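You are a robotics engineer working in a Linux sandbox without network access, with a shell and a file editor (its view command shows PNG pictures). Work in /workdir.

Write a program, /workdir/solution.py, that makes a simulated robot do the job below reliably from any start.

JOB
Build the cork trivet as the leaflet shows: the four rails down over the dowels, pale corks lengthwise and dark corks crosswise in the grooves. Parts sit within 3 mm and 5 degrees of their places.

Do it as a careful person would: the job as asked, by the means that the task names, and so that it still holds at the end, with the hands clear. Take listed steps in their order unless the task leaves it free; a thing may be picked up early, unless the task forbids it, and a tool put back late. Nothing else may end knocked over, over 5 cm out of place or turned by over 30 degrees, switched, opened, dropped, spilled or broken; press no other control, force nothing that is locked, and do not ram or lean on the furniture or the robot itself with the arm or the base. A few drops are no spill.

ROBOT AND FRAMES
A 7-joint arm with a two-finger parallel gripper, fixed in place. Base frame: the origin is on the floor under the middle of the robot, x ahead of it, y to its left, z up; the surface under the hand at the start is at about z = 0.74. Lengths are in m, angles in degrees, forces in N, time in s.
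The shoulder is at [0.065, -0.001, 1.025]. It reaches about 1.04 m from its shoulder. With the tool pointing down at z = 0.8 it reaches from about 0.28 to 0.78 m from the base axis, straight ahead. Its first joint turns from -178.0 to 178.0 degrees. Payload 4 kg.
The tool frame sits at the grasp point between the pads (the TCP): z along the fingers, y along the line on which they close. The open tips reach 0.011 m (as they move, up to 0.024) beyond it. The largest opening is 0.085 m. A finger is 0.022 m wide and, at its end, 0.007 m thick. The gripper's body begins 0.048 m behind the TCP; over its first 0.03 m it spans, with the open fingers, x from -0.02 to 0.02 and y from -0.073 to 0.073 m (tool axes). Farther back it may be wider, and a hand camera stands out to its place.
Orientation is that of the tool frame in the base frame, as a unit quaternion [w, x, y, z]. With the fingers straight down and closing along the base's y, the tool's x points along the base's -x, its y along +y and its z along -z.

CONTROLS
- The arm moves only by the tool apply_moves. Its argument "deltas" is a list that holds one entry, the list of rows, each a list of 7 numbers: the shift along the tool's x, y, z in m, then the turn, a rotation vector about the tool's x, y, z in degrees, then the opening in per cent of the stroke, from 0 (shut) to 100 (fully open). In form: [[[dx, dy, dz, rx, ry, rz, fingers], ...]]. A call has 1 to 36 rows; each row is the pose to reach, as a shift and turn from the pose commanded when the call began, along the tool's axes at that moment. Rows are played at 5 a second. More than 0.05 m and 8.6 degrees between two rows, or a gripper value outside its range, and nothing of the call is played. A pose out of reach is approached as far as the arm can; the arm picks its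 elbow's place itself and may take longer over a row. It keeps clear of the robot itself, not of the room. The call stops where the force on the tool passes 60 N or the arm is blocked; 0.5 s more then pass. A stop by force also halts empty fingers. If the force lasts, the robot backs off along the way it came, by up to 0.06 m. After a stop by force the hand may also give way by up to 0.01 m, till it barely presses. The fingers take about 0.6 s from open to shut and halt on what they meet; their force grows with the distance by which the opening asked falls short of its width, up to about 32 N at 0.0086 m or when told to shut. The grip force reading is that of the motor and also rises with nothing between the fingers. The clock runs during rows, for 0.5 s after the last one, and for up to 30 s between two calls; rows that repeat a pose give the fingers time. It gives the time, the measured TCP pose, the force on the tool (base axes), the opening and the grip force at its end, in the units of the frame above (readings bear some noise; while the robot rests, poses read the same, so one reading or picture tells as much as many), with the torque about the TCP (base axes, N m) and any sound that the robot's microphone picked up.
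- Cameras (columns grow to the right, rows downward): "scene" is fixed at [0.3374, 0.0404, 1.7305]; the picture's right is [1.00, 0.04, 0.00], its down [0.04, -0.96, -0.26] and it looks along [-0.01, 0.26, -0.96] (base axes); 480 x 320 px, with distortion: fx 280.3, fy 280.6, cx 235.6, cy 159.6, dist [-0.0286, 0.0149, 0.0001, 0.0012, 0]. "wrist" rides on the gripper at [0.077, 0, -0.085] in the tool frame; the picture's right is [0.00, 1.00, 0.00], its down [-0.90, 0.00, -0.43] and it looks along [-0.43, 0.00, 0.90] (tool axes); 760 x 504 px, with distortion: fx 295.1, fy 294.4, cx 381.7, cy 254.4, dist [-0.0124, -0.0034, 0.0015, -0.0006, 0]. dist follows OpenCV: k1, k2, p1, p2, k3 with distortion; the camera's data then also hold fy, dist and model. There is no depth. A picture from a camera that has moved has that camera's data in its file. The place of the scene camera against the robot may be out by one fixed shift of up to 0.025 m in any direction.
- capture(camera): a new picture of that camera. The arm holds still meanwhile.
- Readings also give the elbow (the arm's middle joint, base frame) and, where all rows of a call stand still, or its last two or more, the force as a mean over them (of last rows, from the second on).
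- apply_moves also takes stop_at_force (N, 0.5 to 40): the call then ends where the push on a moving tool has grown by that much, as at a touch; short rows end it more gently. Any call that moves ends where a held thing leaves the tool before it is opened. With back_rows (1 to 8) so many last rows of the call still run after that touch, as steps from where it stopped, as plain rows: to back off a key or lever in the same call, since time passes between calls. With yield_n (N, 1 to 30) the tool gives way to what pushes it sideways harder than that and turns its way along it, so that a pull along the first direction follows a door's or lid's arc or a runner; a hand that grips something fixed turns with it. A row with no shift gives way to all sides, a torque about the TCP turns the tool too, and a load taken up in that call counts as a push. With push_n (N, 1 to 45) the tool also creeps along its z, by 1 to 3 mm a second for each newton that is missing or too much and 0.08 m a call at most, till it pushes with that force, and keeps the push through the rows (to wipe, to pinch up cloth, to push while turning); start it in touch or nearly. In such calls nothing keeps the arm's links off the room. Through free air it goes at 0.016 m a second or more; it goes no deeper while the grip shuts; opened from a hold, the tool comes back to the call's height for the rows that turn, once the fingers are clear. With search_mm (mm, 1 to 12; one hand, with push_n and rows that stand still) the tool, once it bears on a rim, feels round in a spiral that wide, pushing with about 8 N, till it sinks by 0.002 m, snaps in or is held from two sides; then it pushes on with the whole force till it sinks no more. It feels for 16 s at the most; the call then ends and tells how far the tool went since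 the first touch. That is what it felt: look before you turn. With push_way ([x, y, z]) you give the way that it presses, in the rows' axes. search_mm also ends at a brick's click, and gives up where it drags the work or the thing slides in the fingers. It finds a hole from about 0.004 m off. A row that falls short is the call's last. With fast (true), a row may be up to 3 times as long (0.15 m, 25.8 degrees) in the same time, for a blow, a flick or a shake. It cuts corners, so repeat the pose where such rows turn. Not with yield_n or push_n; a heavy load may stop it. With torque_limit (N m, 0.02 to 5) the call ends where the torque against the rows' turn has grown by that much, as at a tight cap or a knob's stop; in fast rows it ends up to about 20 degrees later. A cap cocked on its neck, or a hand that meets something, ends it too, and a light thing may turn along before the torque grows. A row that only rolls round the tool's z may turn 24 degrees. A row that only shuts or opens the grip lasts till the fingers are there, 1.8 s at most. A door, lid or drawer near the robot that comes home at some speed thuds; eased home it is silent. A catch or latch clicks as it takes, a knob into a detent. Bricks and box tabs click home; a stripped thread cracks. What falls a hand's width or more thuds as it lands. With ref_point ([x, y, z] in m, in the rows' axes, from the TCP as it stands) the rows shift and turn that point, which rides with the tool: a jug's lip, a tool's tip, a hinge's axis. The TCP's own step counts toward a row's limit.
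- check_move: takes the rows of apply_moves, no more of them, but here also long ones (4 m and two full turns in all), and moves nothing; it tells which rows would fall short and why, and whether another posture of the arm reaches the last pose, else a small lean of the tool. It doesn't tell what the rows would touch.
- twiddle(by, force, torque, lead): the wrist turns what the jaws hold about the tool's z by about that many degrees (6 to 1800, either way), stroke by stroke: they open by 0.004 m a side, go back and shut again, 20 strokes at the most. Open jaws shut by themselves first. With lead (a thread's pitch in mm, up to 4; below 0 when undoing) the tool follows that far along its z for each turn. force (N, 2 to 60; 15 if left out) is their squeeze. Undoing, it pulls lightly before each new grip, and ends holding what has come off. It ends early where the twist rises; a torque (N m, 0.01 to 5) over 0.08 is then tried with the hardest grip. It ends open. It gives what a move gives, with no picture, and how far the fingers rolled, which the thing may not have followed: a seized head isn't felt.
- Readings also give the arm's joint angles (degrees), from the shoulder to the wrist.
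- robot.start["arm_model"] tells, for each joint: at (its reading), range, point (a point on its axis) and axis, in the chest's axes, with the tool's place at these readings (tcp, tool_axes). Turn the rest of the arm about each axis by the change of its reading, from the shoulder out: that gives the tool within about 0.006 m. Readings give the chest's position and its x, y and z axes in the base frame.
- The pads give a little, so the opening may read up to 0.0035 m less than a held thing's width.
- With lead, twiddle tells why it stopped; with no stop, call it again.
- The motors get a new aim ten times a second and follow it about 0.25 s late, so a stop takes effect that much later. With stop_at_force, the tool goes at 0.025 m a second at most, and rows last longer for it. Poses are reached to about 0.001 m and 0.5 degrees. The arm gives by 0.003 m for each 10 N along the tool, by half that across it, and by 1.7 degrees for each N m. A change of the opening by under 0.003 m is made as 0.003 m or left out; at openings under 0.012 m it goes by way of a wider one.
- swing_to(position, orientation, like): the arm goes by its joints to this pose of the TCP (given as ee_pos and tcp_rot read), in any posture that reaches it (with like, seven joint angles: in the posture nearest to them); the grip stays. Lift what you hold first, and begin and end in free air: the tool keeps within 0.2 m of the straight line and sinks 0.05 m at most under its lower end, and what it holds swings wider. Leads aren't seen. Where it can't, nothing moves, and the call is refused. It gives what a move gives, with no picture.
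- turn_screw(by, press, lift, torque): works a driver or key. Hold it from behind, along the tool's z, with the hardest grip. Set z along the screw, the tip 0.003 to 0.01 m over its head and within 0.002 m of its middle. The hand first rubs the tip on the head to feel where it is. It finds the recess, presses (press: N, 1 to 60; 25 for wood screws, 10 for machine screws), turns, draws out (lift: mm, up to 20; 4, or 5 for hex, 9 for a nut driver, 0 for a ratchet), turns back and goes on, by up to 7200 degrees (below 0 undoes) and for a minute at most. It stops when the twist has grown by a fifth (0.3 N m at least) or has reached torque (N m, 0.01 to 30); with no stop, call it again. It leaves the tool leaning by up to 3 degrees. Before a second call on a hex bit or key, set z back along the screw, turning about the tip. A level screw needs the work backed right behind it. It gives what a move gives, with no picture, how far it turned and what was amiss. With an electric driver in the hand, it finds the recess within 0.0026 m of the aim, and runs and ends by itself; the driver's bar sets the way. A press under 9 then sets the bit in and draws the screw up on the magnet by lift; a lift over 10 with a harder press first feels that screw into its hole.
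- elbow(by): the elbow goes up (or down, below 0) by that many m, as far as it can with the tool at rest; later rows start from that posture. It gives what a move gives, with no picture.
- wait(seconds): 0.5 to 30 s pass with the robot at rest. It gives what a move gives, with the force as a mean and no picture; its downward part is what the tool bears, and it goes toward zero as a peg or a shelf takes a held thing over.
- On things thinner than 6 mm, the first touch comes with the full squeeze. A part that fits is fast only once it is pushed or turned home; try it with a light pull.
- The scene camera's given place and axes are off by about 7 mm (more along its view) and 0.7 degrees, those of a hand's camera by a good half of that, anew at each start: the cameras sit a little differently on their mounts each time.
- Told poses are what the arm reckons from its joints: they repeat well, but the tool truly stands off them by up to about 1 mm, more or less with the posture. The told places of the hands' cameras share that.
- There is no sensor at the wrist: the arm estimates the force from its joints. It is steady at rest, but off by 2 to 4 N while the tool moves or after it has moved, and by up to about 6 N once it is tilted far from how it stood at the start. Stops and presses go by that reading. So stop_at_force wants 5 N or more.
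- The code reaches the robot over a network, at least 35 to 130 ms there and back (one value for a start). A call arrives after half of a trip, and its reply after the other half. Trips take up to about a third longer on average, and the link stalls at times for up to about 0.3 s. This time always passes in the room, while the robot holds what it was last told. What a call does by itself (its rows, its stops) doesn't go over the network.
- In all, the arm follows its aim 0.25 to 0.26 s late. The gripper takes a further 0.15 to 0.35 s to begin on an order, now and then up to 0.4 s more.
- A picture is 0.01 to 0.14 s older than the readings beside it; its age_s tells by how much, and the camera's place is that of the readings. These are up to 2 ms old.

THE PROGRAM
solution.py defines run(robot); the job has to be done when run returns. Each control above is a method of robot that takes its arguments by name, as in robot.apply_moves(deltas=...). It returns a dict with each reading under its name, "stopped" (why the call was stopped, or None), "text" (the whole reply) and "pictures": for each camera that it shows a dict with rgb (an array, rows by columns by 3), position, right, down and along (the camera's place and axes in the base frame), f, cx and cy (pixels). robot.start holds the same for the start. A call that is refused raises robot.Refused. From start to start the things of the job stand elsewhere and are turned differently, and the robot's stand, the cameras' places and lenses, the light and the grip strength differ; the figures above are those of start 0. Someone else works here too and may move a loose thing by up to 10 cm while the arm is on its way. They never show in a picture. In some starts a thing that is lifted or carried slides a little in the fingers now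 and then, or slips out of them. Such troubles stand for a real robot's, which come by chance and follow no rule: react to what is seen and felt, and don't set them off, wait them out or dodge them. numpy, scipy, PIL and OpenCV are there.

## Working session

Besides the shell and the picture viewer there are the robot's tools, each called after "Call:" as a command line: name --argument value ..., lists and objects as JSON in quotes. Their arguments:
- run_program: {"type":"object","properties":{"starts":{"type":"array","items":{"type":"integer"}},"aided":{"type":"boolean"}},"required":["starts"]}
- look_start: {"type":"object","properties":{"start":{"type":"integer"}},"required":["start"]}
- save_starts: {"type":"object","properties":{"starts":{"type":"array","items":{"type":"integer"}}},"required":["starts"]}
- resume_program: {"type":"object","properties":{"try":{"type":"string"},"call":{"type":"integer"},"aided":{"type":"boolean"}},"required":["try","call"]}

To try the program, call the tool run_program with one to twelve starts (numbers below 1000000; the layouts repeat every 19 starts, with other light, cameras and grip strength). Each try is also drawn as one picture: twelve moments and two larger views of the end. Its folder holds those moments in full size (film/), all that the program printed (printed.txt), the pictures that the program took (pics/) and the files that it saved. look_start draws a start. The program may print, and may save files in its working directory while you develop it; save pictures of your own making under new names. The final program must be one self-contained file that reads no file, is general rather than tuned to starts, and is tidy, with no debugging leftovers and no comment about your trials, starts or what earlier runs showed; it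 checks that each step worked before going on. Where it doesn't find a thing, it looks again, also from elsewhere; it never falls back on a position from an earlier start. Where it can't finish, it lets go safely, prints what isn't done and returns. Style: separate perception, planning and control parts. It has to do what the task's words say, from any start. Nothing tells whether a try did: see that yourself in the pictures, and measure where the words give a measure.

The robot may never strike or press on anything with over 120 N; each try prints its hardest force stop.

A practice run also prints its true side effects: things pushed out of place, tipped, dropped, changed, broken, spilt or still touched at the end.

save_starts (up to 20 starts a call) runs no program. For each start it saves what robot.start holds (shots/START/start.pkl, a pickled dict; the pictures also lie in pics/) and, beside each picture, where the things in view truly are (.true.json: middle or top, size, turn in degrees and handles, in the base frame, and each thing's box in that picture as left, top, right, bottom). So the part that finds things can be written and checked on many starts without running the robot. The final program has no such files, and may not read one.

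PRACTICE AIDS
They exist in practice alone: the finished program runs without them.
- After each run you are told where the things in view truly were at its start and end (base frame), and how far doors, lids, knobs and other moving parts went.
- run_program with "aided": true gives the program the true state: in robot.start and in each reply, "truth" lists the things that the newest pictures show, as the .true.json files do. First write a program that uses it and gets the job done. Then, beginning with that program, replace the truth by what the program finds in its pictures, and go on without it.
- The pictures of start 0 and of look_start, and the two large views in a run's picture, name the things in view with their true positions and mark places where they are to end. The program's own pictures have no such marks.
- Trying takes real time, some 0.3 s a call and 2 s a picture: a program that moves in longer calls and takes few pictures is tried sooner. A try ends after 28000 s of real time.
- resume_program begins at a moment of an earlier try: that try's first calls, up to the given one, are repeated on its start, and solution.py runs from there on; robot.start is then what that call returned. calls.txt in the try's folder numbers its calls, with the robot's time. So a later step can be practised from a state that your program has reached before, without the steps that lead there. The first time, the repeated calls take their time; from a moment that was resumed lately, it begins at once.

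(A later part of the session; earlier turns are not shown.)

```bash
cd /workdir && wc -l src/*.py && cat src/00_head.py src/10_geometry.py src/20_perception.py
```

```text
   16 src/00_head.py
  327 src/10_geometry.py
  255 src/20_perception.py
  218 src/25_detection.py
  338 src/30_planning.py
  119 src/40_control.py
  332 src/50_job.py
 1605 total
"""Builds the cork trivet in the leaflet's order: long rails, short rails, pale corks, dark corks.

Parts: geometry (frames and the shapes of the kit), perception (model fits in the hand camera's
pictures), planning (reach, clearance, grasps), control (arm moves) and the job itself.
Lengths are in metres, angles in degrees.
"""
import contextlib
import functools
import itertools
import math
from dataclasses import dataclass, field

import cv2
import numpy as np
from scipy.spatial.transform import Rotation


# ======================================================================================
# Geometry
# ======================================================================================

UP = np.array([0.0, 0.0, 1.0])
TABLE_Z = 0.74
SHOULDER = np.array([0.06, 0.0, 1.025])

PITCH = 0.0554                   # of the squares that hold two grooves each
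RIB = 0.003
PLATE_HALF = (0.1014, 0.0737)
PLATE_EDGE, PLATE_TOP, RIB_TOP, DOWEL_TOP = 0.0065, 0.008, 0.0185, 0.024
RAIL_SIDE = 0.016
HOLE_RADIUS = 0.0035
CORK_RADIUS, CORK_LENGTH, CORK_CHAMFER = 0.012, 0.049, 0.0004


def unit(v):
    return v / np.maximum(np.linalg.norm(v, axis=-1, keepdims=True), 1e-12)


def wrap(angle, period=360.0):
    return (angle + period / 2) % period - period / 2


def bearing(v):
    return math.degrees(math.atan2(v[1], v[0]))


def direction(angle):
    return np.array([math.cos(math.radians(angle)), math.sin(math.radians(angle)), 0.0])


def turn(rotvec):
    return Rotation.from_rotvec(np.radians(rotvec)).as_matrix()


class Pose:
    """A rigid frame: p is its origin, the columns of R are its axes."""

    def __init__(self, p=(0, 0, 0), R=None):
        self.p = np.array(p, float)
        self.R = np.eye(3) if R is None else np.array(R, float)

    @staticmethod
    def flat(p, yaw):
        return Pose(p, turn((0, 0, yaw)))

    def __matmul__(self, other):
        return Pose(self.R @ other.p + self.p, self.R @ other.R)

    def inverse(self):
        return Pose(-self.R.T @ self.p, self.R.T)

    def out(self, points):
        return np.asarray(points) @ self.R.T + self.p

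    def into(self, points):
        return (np.asarray(points) - self.p) @ self.R

    def shifted(self, by):
        return Pose(self.p + by, self.R)

    def nudged(self, step):
        """Moved along (m) and about (degrees) its own axes."""
        return self @ Pose(step[:3], turn(step[3:]))

    def step_to(self, other):
        local = self.inverse() @ other
        return np.r_[local.p, Rotation.from_matrix(local.R).as_rotvec(degrees=True)]

    @property
    def yaw(self):
        return bearing(self.R[:, 0])


@dataclass
class Edges:
    """Points on edges, the way that each edge runs, and the way off the surface it bounds."""
    points: np.ndarray
    along: np.ndarray
    off: np.ndarray

    def __getitem__(self, keep):
        return Edges(self.points[keep], self.along[keep], self.off[keep])

    def __len__(self):
        return len(self.points)

    def beside(self, eye, by):
        """Points just off the surface, as the edges are seen from `eye`."""
        aside = unit(np.cross(self.points - eye, self.along))
        return self.points + by * aside * np.sign((aside * self.off).sum(1))[:, None]

    @staticmethod
    def line(a, b, off, spacing=0.004, inset=0.002):
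        a, b = np.array(a, float), np.array(b, float)
        length = np.linalg.norm(b - a)
        along = (b - a) / length
        at = np.linspace(inset, length - inset, max(2, int(length / spacing)))
        return Edges(a + at[:, None] * along, np.tile(along, (len(at), 1)),
                     np.tile(np.array(off, float), (len(at), 1)))

    @staticmethod
    def join(parts):
        return Edges(*(np.concatenate([getattr(e, name) for e in parts])
                       for name in ("points", "along", "off")))


class Box:
    def __init__(self, low, high):
        self.low, self.high = np.minimum(low, high), np.maximum(low, high)
        self.corners = np.array(list(itertools.product(*zip(self.low, self.high))))

    def distance(self, points):
        beyond = np.maximum(self.low - points, points - self.high)
        return np.linalg.norm(np.maximum(beyond, 0), axis=-1) + np.minimum(beyond.max(-1), 0)

    def entry(self, eye, rays):
        """How far along each ray it is met; infinite for a miss."""
        rays = np.where(np.abs(rays) < 1e-9, 1e-9, rays)
        a, b = (self.low - eye) / rays, (self.high - eye) / rays
        near, far = np.minimum(a, b).max(-1), np.maximum(a, b).min(-1)
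        return np.where((near < far) & (far > 0), near, np.inf)

    def skin(self, spacing):
        """Points all over its surface."""
        grid = np.stack(np.meshgrid(*(np.linspace(a, b, 1 + math.ceil((b - a) / spacing))
                                      for a, b in zip(self.low, self.high))), -1).reshape(-1, 3)
        return grid[self.distance(grid) > -1e-6]

    def outline(self, eye):
        parts, ends = [], (self.low, self.high)
        for k, side_i, side_j in itertools.product(range(3), (0, 1), (0, 1)):
            i, j = (k + 1) % 3, (k + 2) % 3
            a, b, off = self.low.copy(), self.high.copy(), np.zeros(3)
            a[i] = b[i] = ends[side_i][i]
            a[j] = b[j] = ends[side_j][j]
            off[i], off[j] = 2 * side_i - 1, 2 * side_j - 1
            facing = (eye - a) * off > 0
            if facing[i] != facing[j]:
                short = b[k] - a[k] < 0.02
                parts.append(Edges.line(a, b, unit(off), 0.002 if short else 0.004))
        return Edges.join(parts)


class Cylinder:
    """Centred on the origin, with its axis along x."""

    def __init__(self, radius, length):
        self.radius, self.half = radius, length / 2
        angles = np.linspace(0, 2 * np.pi, 36, endpoint=False)
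        self.spokes = np.c_[0 * angles, np.cos(angles), np.sin(angles)]
        self.corners = np.concatenate(
            [self.spokes * radius + (end, 0, 0) for end in (-self.half, self.half)])

    def distance(self, points):
        beyond = np.stack([np.abs(points[..., 0]) - self.half,
                           np.linalg.norm(points[..., 1:], axis=-1) - self.radius], -1)
        return np.linalg.norm(np.maximum(beyond, 0), axis=-1) + np.minimum(beyond.max(-1), 0)

    def skin(self, spacing):
        stations = np.linspace(-self.half, self.half, 1 + math.ceil(2 * self.half / spacing))
        return np.concatenate([self.spokes[::3] * self.radius + (x, 0, 0) for x in stations])

    def entry(self, eye, rays):
        rays = np.where(np.abs(rays) < 1e-9, 1e-9, rays)
        a, b = (rays[..., 1:] ** 2).sum(-1), rays[..., 1:] @ eye[1:]
        square = b * b - a * (eye[1:] @ eye[1:] - self.radius ** 2)
        root = np.sqrt(np.maximum(square, 0))
        cap_a, cap_b = (-self.half - eye[0]) / rays[..., 0], (self.half - eye[0]) / rays[..., 0]
        near = np.maximum((-b - root) / a, np.minimum(cap_a, cap_b))
        far = np.minimum((-b + root) / a, np.maximum(cap_a, cap_b))
        return np.where((square > 0) & (near < far) & (far > 0), near, np.inf)

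    def outline(self, eye):
        parts, axis = [], np.array([1.0, 0, 0])
        graze = math.acos(min(1.0, self.radius / max(np.linalg.norm(eye[1:]), 1e-9)))
        for angle in math.atan2(eye[2], eye[1]) + np.array([-graze, graze]):
            spoke = np.array([0, math.cos(angle), math.sin(angle)])
            parts.append(Edges.line(spoke * self.radius - axis * self.half,
                                    spoke * self.radius + axis * self.half, spoke, 0.002, 0.003))
        for end in (-1, 1):
            rim = self.spokes * self.radius + end * self.half * axis
            lit = ((eye - rim) * self.spokes).sum(1)
            keep = ((lit > 0) != (end * eye[0] > self.half)) & (np.abs(lit) > 0.3 * np.abs(lit).max())
            parts.append(Edges(rim, np.cross(axis, self.spokes), unit(self.spokes + end * axis))[keep])
        return Edges.join(parts)


class Shape:
    """A kind of thing, made of boxes and cylinders in its own frame (x along it, z up)."""

    def __init__(self, name, material, solids):
        self.name, self.material, self.solids = name, material, solids
        self.corners = np.concatenate([solid.corners for solid in solids])
        self.skin = np.concatenate([solid.skin(0.008) for solid in solids])
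        self.length, self.width = np.ptp(self.corners[:, :2], axis=0)

    def distance(self, points):
        return np.min([solid.distance(points) for solid in self.solids], axis=0)

    def entry(self, eye, rays):
        return np.min([solid.entry(eye, rays) for solid in self.solids], axis=0)

    def outline(self, eye):
        edges = Edges.join([solid.outline(eye) for solid in self.solids])
        if len(self.solids) == 1:
            return edges
        return edges[np.isinf(self.entry(eye, edges.beside(eye, 0.0004) - eye))]


def rail_shape(name, half_length, tab_side):
    """A square bar with half-lapped ends; tab_side is -1 for low tabs and 1 for high ones."""
    h = RAIL_SIDE / 2
    body = half_length - RAIL_SIDE
    shape = Shape(name, "rail", [Box((-half_length, -h, 0), (half_length, h, tab_side * h)),
                                 Box((-body, -h, 0), (body, h, -tab_side * h))])
    shape.tab_side, shape.hole_x = tab_side, half_length - h
    return shape


LONG_RAIL = rail_shape("long rail", PLATE_HALF[0], -1)
SHORT_RAIL = rail_shape("short rail", PLATE_HALF[1], 1)
PALE_CORK = Shape("pale cork", "pale", [Cylinder(CORK_RADIUS, CORK_LENGTH - 2 * CORK_CHAMFER)])
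DARK_CORK = Shape("dark cork", "dark", [Cylinder(CORK_RADIUS, CORK_LENGTH - 2 * CORK_CHAMFER)])
RAILS, CORKS = (LONG_RAIL, SHORT_RAIL), (PALE_CORK, DARK_CORK)
PARTS = RAILS + CORKS            # in the leaflet's order

WALL_HALF = (1.5 * PITCH + RIB / 2, PITCH + RIB / 2)
BOARD = Shape("board", "board", [
    Box((-PLATE_HALF[0], -PLATE_HALF[1], 0), (*PLATE_HALF, PLATE_EDGE)),
    Box((-WALL_HALF[0], -WALL_HALF[1], PLATE_EDGE), (*WALL_HALF, RIB_TOP))])
DOWELS = Shape("dowels", "board", [
    Box((x - 0.003, y - 0.003, 0), (x + 0.003, y + 0.003, DOWEL_TOP))
    for x in (-LONG_RAIL.hole_x, LONG_RAIL.hole_x) for y in (-SHORT_RAIL.hole_x, SHORT_RAIL.hole_x)])

LEAFLET_WIDTH, LEAFLET_LEAN = 0.42, 20.0
LEAFLET = Shape("leaflet", "paper", [       # x along its foot, z up its face, with a margin all round
    Box((-LEAFLET_WIDTH / 2 - 0.015, -0.008, -0.01), (LEAFLET_WIDTH / 2 + 0.015, 0.12, 0.295))])


@dataclass(eq=False)
class Thing:
    shape: Shape
    pose: Pose

    def distance(self, points):
        return self.shape.distance(self.pose.into(points))

    def entry(self, eye, rays):
        return self.shape.entry(self.pose.into(eye), rays @ self.pose.R)

    @property
    def skin(self):
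        return self.pose.out(self.shape.skin)

    def overlaps(self, other):
        """Whether much of its length lies in the other thing, so that both cannot be real."""
        core = self.pose.out(np.linspace(-0.5, 0.5, 11)[:, None] * (self.shape.length, 0, 0))
        return (other.distance(core) < 0.003).mean() > 0.4

    def lies_in(self, place):
        """Whether, seen from above, it is the right part for a place and within 3 mm and 5 degrees of it."""
        there = place.pose.inverse() @ self.pose
        right_way_up = self.shape in CORKS or there.R[2, 2] > 0.9
        return (self.shape is place.shape and right_way_up and np.linalg.norm(there.p[:2]) < 0.003
                and abs(wrap(there.yaw, 180)) < 5)


def trivet_seats():
    """The place of each part in the board's frame, in the leaflet's order."""
    rail_z = PLATE_TOP + RAIL_SIDE / 2
    seats = [Thing(LONG_RAIL, Pose((0, side * SHORT_RAIL.hole_x, rail_z))) for side in (-1, 1)]
    seats += [Thing(SHORT_RAIL, Pose.flat((side * LONG_RAIL.hole_x, 0, rail_z), 90)) for side in (-1, 1)]
    for shape, parity, yaw in ((PALE_CORK, 0, 0), (DARK_CORK, 1, 90)):
        for i, j, side in itertools.product(range(3), range(2), (-1, 1)):
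            if (i + j) % 2 == parity:
                square = Pose.flat(((i - 1) * PITCH, (j - 0.5) * PITCH, PLATE_TOP + CORK_RADIUS), yaw)
                seats.append(Thing(shape, square @ Pose((0, side * PITCH / 4, 0))))
    return seats


SEATS = trivet_seats()
GROOVES = [seat for seat in SEATS if seat.shape in CORKS]
GROOVE_HALF = ((PITCH - RIB) / 2, (PITCH / 2 - RIB) / 2)


def rib_edges():
    """The rims of the twelve grooves, where the light rib tops end."""
    parts, (a, b) = [], GROOVE_HALF
    for groove, side in itertools.product(GROOVES, (-1, 1)):
        rim = Pose((*groove.pose.p[:2], RIB_TOP), groove.pose.R)
        parts.append(Edges.line(*rim.out([(-a, side * b, 0), (a, side * b, 0)]), -side * rim.R[:, 1], 0.007, 0.005))
        parts.append(Edges.line(*rim.out([(side * a, -b, 0), (side * a, b, 0)]), -side * rim.R[:, 0], 0.007, 0.004))
    return Edges.join(parts)


RIB_EDGES = rib_edges()

CAMERA_AT = np.array([0.077, 0.0, -0.085])      # in the tool frame
SIGHT_SLANT = 11.5               # from the tool's z to the middle of the view that the fingers leave free
MAX_OPENING = 0.085
PAD_HALF, PAD_THICK = 0.011, 0.007


def tip_reach(opening):
    """How far the finger tips stand beyond the TCP: they swing out as they close."""
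    return 0.024 - 0.057 * (1 - math.sqrt(1 - ((opening / 2 - 0.006) / 0.057) ** 2))


def finger_boxes(opening):
    """Pads and links of both fingers, in the tool frame."""
    tip, y = tip_reach(opening), opening / 2
    return [box for side in (-1, 1) for box in (
        Box((-PAD_HALF, side * y, tip - 0.038), (PAD_HALF, side * (y + PAD_THICK), tip)),
        Box((-0.008, side * y, tip - 0.05), (0.008, side * (y + 0.013), tip - 0.014)),
        Box((-0.014, side * (y + 0.004), tip - 0.06), (0.014, side * (y + 0.032), tip - 0.036)),
        Box((-0.02, side * min(y + 0.004, 0.012), -0.08), (0.02, side * (0.058 + 0.35 * y), tip - 0.05)))]


PALM = Box((-0.02, -0.045, -0.08), (0.02, 0.045, -0.048))
HAND_BOXES = [PALM,
              Box((-0.06, -0.045, -0.15), (0.045, 0.045, -0.08)),
              Box((0.055, -0.02, -0.125), (0.11, 0.02, -0.072)),
              Box((-0.047, -0.05, -0.31), (0.085, 0.05, -0.13))]


# ======================================================================================
# Perception
# ======================================================================================

TABLE_TINT = (-0.28, 0.20)       # ln(R/G) and ln(G/B) of the green table under neutral light


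def ramp(value, zero, one):
    return np.clip((value - zero) / (one - zero), 0, 1)


def likeness(material, rgb):
    """How much balanced colours look like a material, from 0 to 1."""
    log = np.log(np.maximum(rgb, 0) + 4)
    red, yellow, light = log[..., 0] - log[..., 1], log[..., 1] - log[..., 2], rgb[..., 1]
    hue = red - yellow
    if material == "table":
        return ramp(red, -0.08, -0.16) * ramp(yellow, 0.0, 0.08)
    if material == "paper":
        return ramp(np.abs(red) + np.abs(yellow), 0.2, 0.12) * ramp(light, 110, 140)
    wood = ramp(red, 0.03, 0.12) * ramp(yellow, 0.02, 0.1)
    if material == "wood":
        return wood
    if material == "board":
        return wood * ramp(hue, -0.05, -0.11)
    if material == "pale":
        return wood * ramp(yellow, 0.1, 0.18) * ramp(hue, -0.02, -0.08) * ramp(light, 45, 125)
    return wood * ramp(hue, -0.13, -0.06) * ramp(light, 160, 130)


class View:
    """A picture of the hand camera, with its colours balanced on the green table."""

    def __init__(self, picture, tool, opening, mount, gains=None):
        self.picture, self.tool, self.opening = picture, tool, opening
        u, _, vt = np.linalg.svd(np.stack([picture[k] for k in ("right", "down", "along")], 1))
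        self.told = Pose(picture["position"], u @ vt)
        self.camera = self.told @ mount
        raw = np.asarray(picture["rgb"], np.float32)
        self.gains = self.balance(raw) if gains is None else gains
        self.rgb = cv2.GaussianBlur(raw * self.gains, (0, 0), 0.7)
        self.soft = cv2.GaussianBlur(self.rgb, (0, 0), 1.1)
        self.height, self.width = raw.shape[:2]
        self.clear = self.hand_free()

    @staticmethod
    def balance(raw):
        soft = cv2.GaussianBlur(raw, (0, 0), 2)
        green = soft[(soft[..., 1] > 1.15 * soft[..., 0]) & (soft[..., 1] > 1.05 * soft[..., 2])]
        if len(green) < 5000:
            return np.ones(3, np.float32)
        wanted = 105 * np.exp([TABLE_TINT[0], 0, -TABLE_TINT[1]])
        return ((wanted - 4) / np.median(green, axis=0)).astype(np.float32)

    def hand_free(self):
        """1 where the hand does not hide the scene."""
        mask = np.ones((self.height, self.width), np.uint8)
        for box in finger_boxes(self.opening) + [PALM]:
            pixels = self.project(self.tool.out(box.corners))
            cv2.fillConvexPoly(mask, cv2.convexHull(np.clip(pixels, -5000, 5000).astype(np.int32)), 0)
        return cv2.erode(mask, np.ones((7, 7), np.uint8), borderValue=0).astype(np.float32)

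    def project(self, points, camera=None):
        local = (camera or self.camera).into(points)
        depth = np.maximum(local[..., 2], 1e-3)
        x, y = local[..., 0] / depth, local[..., 1] / depth
        k1, k2, p1, p2, k3 = self.picture["dist"]
        r2 = np.minimum(x * x + y * y, 4.0)
        radial = 1 + r2 * (k1 + r2 * (k2 + r2 * k3))
        far = x * x + y * y > 4.0
        xd = np.where(far, x, x * radial + 2 * p1 * x * y + p2 * (r2 + 2 * x * x))
        yd = np.where(far, y, y * radial + p1 * (r2 + 2 * y * y) + 2 * p2 * x * y)
        return np.stack([self.picture["f"] * xd + self.picture["cx"],
                         self.picture["fy"] * yd + self.picture["cy"]], -1)

    @staticmethod
    def sample(image, pixels):
        """Bilinear samples at an array (rows, columns, 2) of pixel positions."""
        return cv2.remap(image, np.clip(pixels, -1e4, 1e4).astype(np.float32), None, cv2.INTER_LINEAR,
                         borderMode=cv2.BORDER_CONSTANT)

    def sees(self, points, others=()):
        """Which points lie in the picture, hidden neither by the hand nor by other things."""
        seen = self.sample(self.clear, self.project(points)[None])[0] > 0.99
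        for other in others:
            seen &= other.entry(self.camera.p, points - self.camera.p) > 0.995
        return seen


@dataclass
class Matches:
    """Model points paired with picture edges: pixels on these edges and their normals."""
    view: View
    points: np.ndarray
    pixels: np.ndarray
    normals: np.ndarray
    lengthwise: np.ndarray      # for each edge point sought: whether it runs along the model's x
    found: np.ndarray           # and whether it was paired

    def misses(self, pose, camera=None):
        return ((self.view.project(pose.out(self.points), camera) - self.pixels) * self.normals).sum(1)


def match_edges(view, pose, edges, material, reach, others=()):
    """Looks across each visible edge, `reach` metres either way, for the place where the material ends."""
    edges = edges[view.sees(pose.out(edges.points), others)] if len(edges) else edges
    if len(edges) == 0:
        return Matches(view, edges.points, *np.zeros((2, 0, 2)), *np.zeros((2, 0), bool))
    pixels = view.project(pose.out(edges.points))
    along = unit(view.project(pose.out(edges.points + 1e-4 * edges.along)) - pixels)
    normals = along[:, ::-1] * (1, -1)
    outward = view.project(pose.out(edges.points + 1e-4 * edges.off)) - pixels
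    normals *= np.where((normals * outward).sum(1) < 0, -1, 1)[:, None]
    span = max(2.0, reach * view.picture["f"] / np.linalg.norm(pose.out(edges.points.mean(0)) - view.camera.p))
    count = int(2 * span) + 8
    offsets = np.arange(-count, count + 1) * 0.5
    grid = pixels[:, None] + offsets[None, :, None] * normals[:, None]
    profile = np.mean([view.sample(view.rgb, grid + k * along[:, None]) for k in (-2, -1, 0, 1, 2)], axis=0)

    def band(values, first, last):
        """Means over a stretch of the profile, given in half pixels from each candidate place."""
        return np.mean([values[:, 8 + k:values.shape[1] - 8 + k] for k in range(first, last + 1)], axis=0)

    change = band(profile, -2, -1) - band(profile, 1, 2)
    if material == "rib":
        strength = change[..., 0] + change[..., 1]
        score = ramp(strength, 0, 60) ** 0.5 * likeness("board", band(profile, -4, -2))
    else:
        contrast = np.stack([change.mean(-1), 1.5 * (change[..., 0] - change[..., 1]), change[..., 1] - change[..., 2]], -1)
        strength = np.linalg.norm(contrast, axis=-1)
        inside, outside = band(profile, -7, -3), band(profile, 3, 7)
        score = likeness(material, inside) * (1.0 - 0.75 * likeness(material, outside)) * ramp(strength, 1, 16) ** 0.7
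    offsets = offsets[8:-8]
    peak = (strength >= np.roll(strength, 1, 1)) & (strength >= np.roll(strength, -1, 1))
    peak[:, [0, -1]] = False
    score = score * peak * (view.sample(view.clear, grid)[:, 8:-8] > 0.99)
    best = np.clip((score * np.exp(-0.35 * (offsets / span) ** 2)).argmax(1), 1, len(offsets) - 2)
    rows = np.arange(len(best))
    before, at, after = (strength[rows, best + k] for k in (-1, 0, 1))
    shift = offsets[best] + 0.25 * np.clip((before - after) / np.minimum(before - 2 * at + after, -1e-6), -2, 2)
    found = score[rows, best] > 0.15
    return Matches(view, edges.points[found], (pixels + shift[:, None] * normals)[found], normals[found],
                   np.abs(edges.along[:, 0]) > 0.7, found)


def solve(misses, sigmas, scale, start=None, rounds=4):
    """Robust Gauss-Newton over parameters whose prior is zero with the given sigmas."""
    sigmas = np.asarray(sigmas, float)
    x = np.zeros(len(sigmas)) if start is None else start / sigmas
    probes = np.diag(np.minimum(1e-3, 1e-5 / sigmas))
    for _ in range(rounds):
        r = misses(x * sigmas)
        J = np.stack([(misses((x + probe) * sigmas) - r) / probe.sum() for probe in probes], 1)
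        weighted = J.T / (scale ** 2 + r ** 2) * 0.25
        x = x - np.linalg.solve(weighted @ J + np.eye(len(x)), weighted @ r + x)
    return x * sigmas


class Fit:
    """A pose with the shares of its visible edges, lengthwise and crosswise, that the pictures confirm."""

    def __init__(self, pose, matches):
        self.pose, self.matches = pose, matches
        sought = np.concatenate([m.lengthwise for m in matches])
        confirmed = np.concatenate([m.lengthwise[m.found][np.abs(m.misses(pose)) < 1.0] for m in matches])
        self.lengthwise, self.crosswise = ((confirmed == way).sum() / max(8, (sought == way).sum())
                                           for way in (True, False))
        self.support = math.sqrt(self.lengthwise * self.crosswise)


def fit_edges(find_matches, guess, sigmas, reach, prior=None):
    """Moves a guessed pose, by ever narrower searches, till its edges lie on those in the pictures."""
    prior, pose = prior or guess, guess
    reaches = [max(reach * 0.6 ** k, 0.001) for k in range(12) if k < 2 or reach * 0.6 ** (k - 2) > 0.001]
    for reach in reaches:
        matches = find_matches(pose, reach)
        if sum(len(m.points) for m in matches) < 12:
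            break
        pose = prior.nudged(solve(lambda step: np.concatenate([m.misses(prior.nudged(step)) for m in matches]),
                                  sigmas, max(0.5, reach * 300), prior.step_to(pose)))
    return Fit(pose, matches)


def part_edges(shape, eye):
    """A part's outline as seen from a point in its frame; for a rail, the rims of holes near enough to see too."""
    parts = [shape.outline(eye)]
    if shape in RAILS:
        angles = np.linspace(0, 2 * np.pi, 12, endpoint=False)
        spokes = np.c_[np.cos(angles), np.sin(angles), 0 * angles]
        faces = sorted((0, shape.tab_side * RAIL_SIDE / 2))
        for end in (-1, 1):
            middle = np.array([end * shape.hole_x, 0, faces[int(eye[2] > 0)]])
            distance = np.linalg.norm(eye - middle)
            if abs(eye[2]) > distance ** 2 / 0.3:
                rim = middle + spokes * HOLE_RADIUS
                parts.append(Edges(rim, np.cross(UP, spokes), -spokes)[shape.entry(eye, rim - eye) > 0.999])
    return Edges.join(parts)


def fit_part(views, shape, guess, sigmas, reach, others=(), prior=None):
    def find_matches(pose, reach):
        return [match_edges(view, pose, part_edges(shape, pose.into(view.camera.p)), shape.material, reach, others)
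                for view in views]
    return fit_edges(find_matches, guess, sigmas, reach, prior)


def board_edges(eye, seated):
    """The edges of the trivet as built so far, seen from a point in its frame, with the material that each bounds."""
    def outline(body):
        edges = body.shape.outline(body.pose.into(eye))
        return Edges(body.pose.out(edges.points), edges.along @ body.pose.R.T, edges.off @ body.pose.R.T)

    bodies = [Thing(BOARD, Pose())] + [seat for seat in seated if seat.shape in RAILS]
    corks = [seat for seat in seated if seat.shape in CORKS]
    frame = Edges.join([outline(body) for body in bodies])
    rays = frame.beside(eye, 0.0005) - eye
    groups = [("wood", frame[np.isinf(np.min([body.entry(eye, rays) for body in bodies], axis=0))])]
    unshaded = np.all([seat.distance(RIB_EDGES.points) > 0.006 for seat in seated], axis=0)
    groups.append(("rib", RIB_EDGES[unshaded] if seated else RIB_EDGES))
    for cork in corks:
        edges = outline(cork)
        groups.append((cork.shape.material, edges[np.abs(edges.along @ cork.pose.R[:, 0]) > 0.9][::3]))
    return groups


def fit_board(view, guess, sigmas, reach, seated=(), others=()):
    """Fits the trivet: by its outline first, then by the ribs and corks too, which look much alike."""
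    groups = board_edges(guess.into(view.camera.p), seated)
    hiding = [Thing(seat.shape, guess @ seat.pose) for seat in seated] + list(others)
    groups = [(material, edges[view.sees(guess.out(edges.points), hiding)]) for material, edges in groups if len(edges)]

    def find_matches(pose, reach):
        return [match_edges(view, pose, edges, material, reach) for material, edges in groups
                if material == "wood" or reach <= RIB]
    return fit_edges(find_matches, guess, sigmas, reach)


def calibrate(fits, board, mount):
    """From fits in views from all round: the camera's place on its mount, the board's pose, the worst miss."""
    matches = [m for fit in fits for m in fit.matches]
    level = Pose.flat((*board.p[:2], TABLE_Z), board.yaw)

    def misses(x):
        mounted, pose = Pose().nudged(x[:6]), level.nudged(x[6:])
        return np.concatenate([m.misses(pose, m.view.told @ mounted) for m in matches])

    sigmas = [0.01] * 3 + [1.0] * 3 + [0.05, 0.05, 0.0005, 1e-3, 1e-3, 10.0]
    x = np.r_[Pose().step_to(mount), np.zeros(6)]
    for scale in (5.0, 2.0, 0.7):
        x = solve(misses, sigmas, scale, x, 5)
    mount, board = Pose().nudged(x[:6]), level.nudged(x[6:])
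    return mount, board, max(
        np.median(np.abs(np.concatenate([m.misses(board, m.view.told @ mount) for m in fit.matches]))) for fit in fits)
```

```bash
cd /workdir && cat src/25_detection.py
```

```text
class TopView:
    """Pictures laid onto the level plane of `frame`; each cell comes from the view that sees it most steeply."""

    def __init__(self, views, frame, half, cell, hiding=()):
        self.views, self.frame, self.cell = views, frame, cell
        x, y = np.meshgrid(*(np.arange(-h, h, cell) for h in half))
        self.points = frame.out(np.stack([x, y, 0 * x], -1))
        self.rgb = np.zeros(x.shape + (3,), np.float32)
        steepest, self.seen = np.full(x.shape, 0.45), np.zeros(x.shape, bool)
        for view in views:
            pixels, rays = view.project(self.points), self.points - view.camera.p
            steep = -unit(rays)[..., 2] * (view.sample(view.clear, pixels) > 0.99)
            better = steep > steepest
            for thing in hiding:
                better[better] = thing.entry(view.camera.p, rays[better]) > 1
            self.rgb[better] = view.sample(view.soft, pixels)[better]
            self.seen[better], steepest[better] = True, steep[better]

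    def like(self, material):
        return (likeness(material, self.rgb) * self.seen).astype(np.float32)

    def cells(self, points):
        """Columns and rows under base-frame points."""
        return (self.frame.into(points)[:, :2] - self.frame.into(self.points[0, 0])[:2]) / self.cell

    def at(self, values, points):
        return View.sample(values.astype(np.float32), self.cells(points)[None])[0]

    def within(self, outline, margin=0.0):
        """Which cells lie inside a convex outline of base-frame points, grown by `margin`."""
        hull = cv2.convexHull(np.round(self.cells(outline)).astype(np.int32))
        mask = cv2.fillConvexPoly(np.zeros(self.seen.shape, np.uint8), hull, 1)
        disc = cv2.getStructuringElement(cv2.MORPH_ELLIPSE, (2 * round(abs(margin) / self.cell) + 1,) * 2)
        return (cv2.dilate if margin > 0 else cv2.erode)(mask, disc) > 0

    def stencil(self, length, width, angle, offset=0.0):
        """A kernel that covers a turned rectangle, shifted sideways by `offset`."""
        reach = math.ceil(0.5 * math.hypot(length, width + 2 * abs(offset)) / self.cell) + 1
        x, y = np.meshgrid(*[np.arange(-reach, reach + 1) * self.cell] * 2)
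        c, s = direction(angle)[:2]
        along, across = np.abs(c * x + s * y), np.abs(c * y - s * x - offset)
        return (ramp(along, (length + self.cell) / 2, (length - self.cell) / 2)
                * ramp(across, (width + self.cell) / 2, (width - self.cell) / 2)).astype(np.float32)

    def peaks(self, scores, angles, least, apart):
        """The poses at which the best score over all angles is a local maximum, best first."""
        best, which = np.max(scores, axis=0), np.argmax(scores, axis=0)
        size = 2 * round(apart / self.cell) + 1
        cells = np.argwhere((best > least) & (best >= cv2.dilate(best, np.ones((size, size), np.uint8))))
        cells = sorted(map(tuple, cells), key=lambda cell: -best[cell])
        return [Pose.flat(self.points[cell], self.frame.yaw + angles[which[cell]]) for cell in cells]

    def rectangles(self, evidence, length, width, least):
        """Where a rectangle of this size is filled by the evidence and stands out from its surroundings."""
        evidence = np.where(self.seen, evidence, 0.3).astype(np.float32)
        angles = np.arange(0, 180, np.clip(math.degrees(0.012 / length) * 1.5, 5, 15))
        scores = []
        for angle in angles:
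            outer = self.stencil(length + 0.016, width + 0.016, angle)
            inner = self.stencil(length - 0.002, width - 0.002, angle)
            inner = np.pad(inner, (len(outer) - len(inner)) // 2)
            kernel = inner / inner.sum() - 0.6 * (outer - inner) / (outer - inner).sum()
            scores.append(cv2.filter2D(evidence, -1, kernel, borderType=cv2.BORDER_CONSTANT))
        return self.peaks(scores, angles, least, 0.45 * width)


def best_view(views, thing):
    """The view that shows most of a thing, and of these the steepest."""
    points = thing.pose.out(thing.shape.skin[::5])
    return max(views, key=lambda view: view.sees(points).mean() + 0.5 * unit(view.camera.p - thing.pose.p)[2])


def find_table(top):
    """The outline of the green table top, or None."""
    green = cv2.morphologyEx((top.like("table") > 0.5).astype(np.uint8), cv2.MORPH_OPEN, np.ones((3, 3)))
    _, labels, stats, _ = cv2.connectedComponentsWithStats(green)
    large = 1 + np.flatnonzero(stats[1:, cv2.CC_STAT_AREA] * top.cell ** 2 > 0.01)
    points = top.points[np.isin(labels, large)]
    return points[cv2.convexHull(points[:, :2].astype(np.float32), returnPoints=False)[:, 0]] if len(points) else None


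def find_leaflet(top, table):
    """The leaflet, by the long straight foot, facing the robot, where its white face meets the green table."""
    evidence = top.like("paper") * top.within(table, -0.02) - top.like("table")
    angles, scores = np.arange(0, 360, 2.0), []
    away = unit((top.points - SHOULDER)[..., :2])
    for angle in angles:
        face, front = (top.stencil(LEAFLET_WIDTH, 0.012, angle, side * 0.008) for side in (1, -1))
        facing = away @ direction(top.frame.yaw + angle + 90)[:2] > 0.55
        scores.append(facing * cv2.filter2D(evidence, -1, (face - front) / (2 * face.sum()), borderType=cv2.BORDER_CONSTANT))
    feet = top.peaks(scores, angles, 0.65, 0.03)
    return Thing(LEAFLET, feet[0].nudged((0, 0, 0, -LEAFLET_LEAN, 0, 0))) if feet else None


def board_places(top, table):
    """Where wooden rectangles of the board's size lie on the table, best first."""
    places = top.rectangles(top.like("wood") * top.within(table), BOARD.length, BOARD.width, 0.5)
    return [Pose.flat((*place.p[:2], TABLE_Z), place.yaw) for place in places[:3]]


def find_board(view, near, table, sigmas, seated=(), others=()):
    """The board's best fit round about a pose, or None. A bare board is tried both ways round."""
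    fits = []
    for place in board_places(TopView([view], near.shifted(UP * RIB_TOP), (0.28, 0.28), 0.002, others), table):
        for half_turn in (0, 180)[:1 if seated else 2]:
            guess = Pose.flat(place.p, near.yaw + wrap(place.yaw - near.yaw, 180) + half_turn)
            fits.append(fit_board(view, guess, sigmas, 0.01, seated, others))
    return max(fits, key=lambda fit: fit.support, default=None)


def find_room(top, parts):
    """For each cell, how far it is from anything but bare table and the rails that lie on it."""
    free = top.like("table") > 0.5
    for part in parts:
        if part.shape in RAILS and part.pose.p[2] < TABLE_Z + RAIL_SIDE / 2 + 0.002:
            free |= top.within(part.skin, 0.012)
    free = cv2.morphologyEx(free.astype(np.uint8), cv2.MORPH_CLOSE, np.ones((3, 3)))
    return cv2.distanceTransform(free, cv2.DIST_L2, 5) * top.cell


def has_colour(view, part, others=()):
    """Whether the part's top has the part's colour; None if it is hidden."""
    top = part.pose.out(np.linspace(-0.38, 0.38, 15)[:, None] * (part.shape.length, 0, 0)) + UP * part.shape.width / 2
    top = top[view.sees(top, others)]
    if len(top) < 5:
        return None
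    return bool(likeness(part.shape.material, view.sample(view.soft, view.project(top)[None])).mean() > 0.7)


def fit_loose(views, part, reach, level=True):
    """Fits a loose part, trying each way up for a rail and, unless it lies level, several slopes."""
    guess = part.pose
    if part.shape in RAILS:
        starts = list(itertools.product((0,) if level else (0, -6, 6), (0, 90, 180, 270)))
        sigmas = np.array([0.01, 0.01, 0.0003, 0.1, 0.05, 5] if level else [0.01, 0.01, 0.01, 15, 5, 5])
    else:
        starts = [(pitch, 0) for pitch in ((0,) if level else (0, -20, 20))]
        sigmas = np.array([0.01, 0.01, 0.003, 1e-3, 0.3, 10] if level else [0.01, 0.01, 0.01, 1e-3, 15, 10])
    if level:
        guess = Pose.flat((*guess.p[:2], TABLE_Z + part.shape.width / 2 + 0.003 * (part.shape in CORKS)), guess.yaw)
    fits = []
    for pitch, roll in starts:
        fits.append(fit_part(views, part.shape, guess.nudged((0, 0, 0, 0, pitch, 0)).nudged((0, 0, 0, roll, 0, 0)),
                             sigmas[[0, 2, 1, 3, 5, 4]] if roll % 180 else sigmas, reach))
        if fits[0].support > 0.93:
            break
    return max(fits, key=lambda fit: fit.support + 0.02 * (fit is fits[0]))


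def find_parts(top, where, level, least, known=()):
    """The parts, other than the known ones, that lie in the cells `where`."""
    candidates = []
    for shape in PARTS:
        for place in top.rectangles(top.like(shape.material) * where, shape.length, shape.width, 0.35)[:12]:
            part = Thing(shape, place.shifted(-UP * 0.004))
            view = best_view(top.views, part)
            fit = fit_loose([view], part, 0.006, level)
            if fit.support < least and level:
                fit = fit_loose([view], part, 0.006, False)
            if fit.support > least and has_colour(view, Thing(shape, fit.pose)):
                candidates.append((fit.support + shape.length, Thing(shape, fit.pose)))
    parts = []
    for _, part in sorted(candidates, key=lambda candidate: -candidate[0]):
        if not any(part.overlaps(other) for other in parts) and not any(part.lies_in(other) for other in known):
            parts.append(part)
    return parts


def board_top(view, board):
    return TopView([view], board.shifted(UP * 0.03), (0.21, 0.19), 0.002)


def find_strays(top, before, seated):
    """Parts that lie on the trivet or against it. Over seated parts, only what has changed since `before` counts."""
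    where = np.ones(top.seen.shape, bool)
    for part in seated:
        where &= ~top.within(part.skin, 0.004)
    if before is not None:
        change = np.abs(np.log(top.rgb + 4) - np.log(before.rgb + 4)).max(-1) * (top.seen & before.seen)
        where |= cv2.GaussianBlur(change, (0, 0), 1.5) > 0.1
    return find_parts(top, where & top.within(top.frame.out(BOARD.corners), 0.09), False, 0.6, seated)


def is_seated(view, seat, others):
    """Whether a part is seen in its place, within the job's measure; what is hidden counts as unchanged."""
    coloured = has_colour(view, seat, others)
    if coloured is None:
        return True
    fit = fit_part([view], seat.shape, seat.pose, [0.003, 0.003, 0.001, 0.1, 0.5, 3], 0.003, others)
    return coloured and fit.lengthwise > 0.5 and Thing(seat.shape, fit.pose).lies_in(seat)


def fit_held(view, shape, expected):
    """The pose of a part in the fingers, which let it slide and tilt only in the plane of the pads; or None."""
    if shape in CORKS:
        for reach, least in ((0.003, 0.45), (0.009, 0.8)):
            fit = fit_part([view], shape, expected, [0.0003, 0.004, 0.002, 1e-3, 0.5, 0.5], reach)
            _, across, up = expected.into(fit.pose.p)
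            if fit.lengthwise > least and abs(across) < 0.01 and -0.01 < up < 0.003:
                return fit.pose
        return None
    fit = fit_part([view], shape, expected, [0.01, 0.0007, 0.0007, 0.3, 3, 0.4], 0.003)
    if fit.support < 0.7:
        fit = max((fit_part([view], shape, expected.nudged((shift, 0, 0, 0, pitch, 0)),
                            [0.01, 0.0007, 0.003, 0.3, 4, 0.4], 0.007)
                   for shift in (0, -0.012, 0.012) for pitch in (0, -8, 8, -16, 16)), key=lambda fit: fit.support)
    return fit.pose if fit.support > 0.55 else None


def on_dowels(pose, seat):
    """Whether a rail at this pose has the dowels of its seat well inside both its holes."""
    shape = seat.shape
    under = (shape.tab_side - 1) * RAIL_SIDE / 4
    holes = seat.pose.into(pose.out([(end * shape.hole_x, 0, under) for end in (-1, 1)]))
    beside = np.hypot(np.abs(holes[:, 0]) - shape.hole_x, holes[:, 1])
    return beside.max() < 0.002 and holes[:, 2].max() < RAIL_SIDE / 2 - 0.002
```

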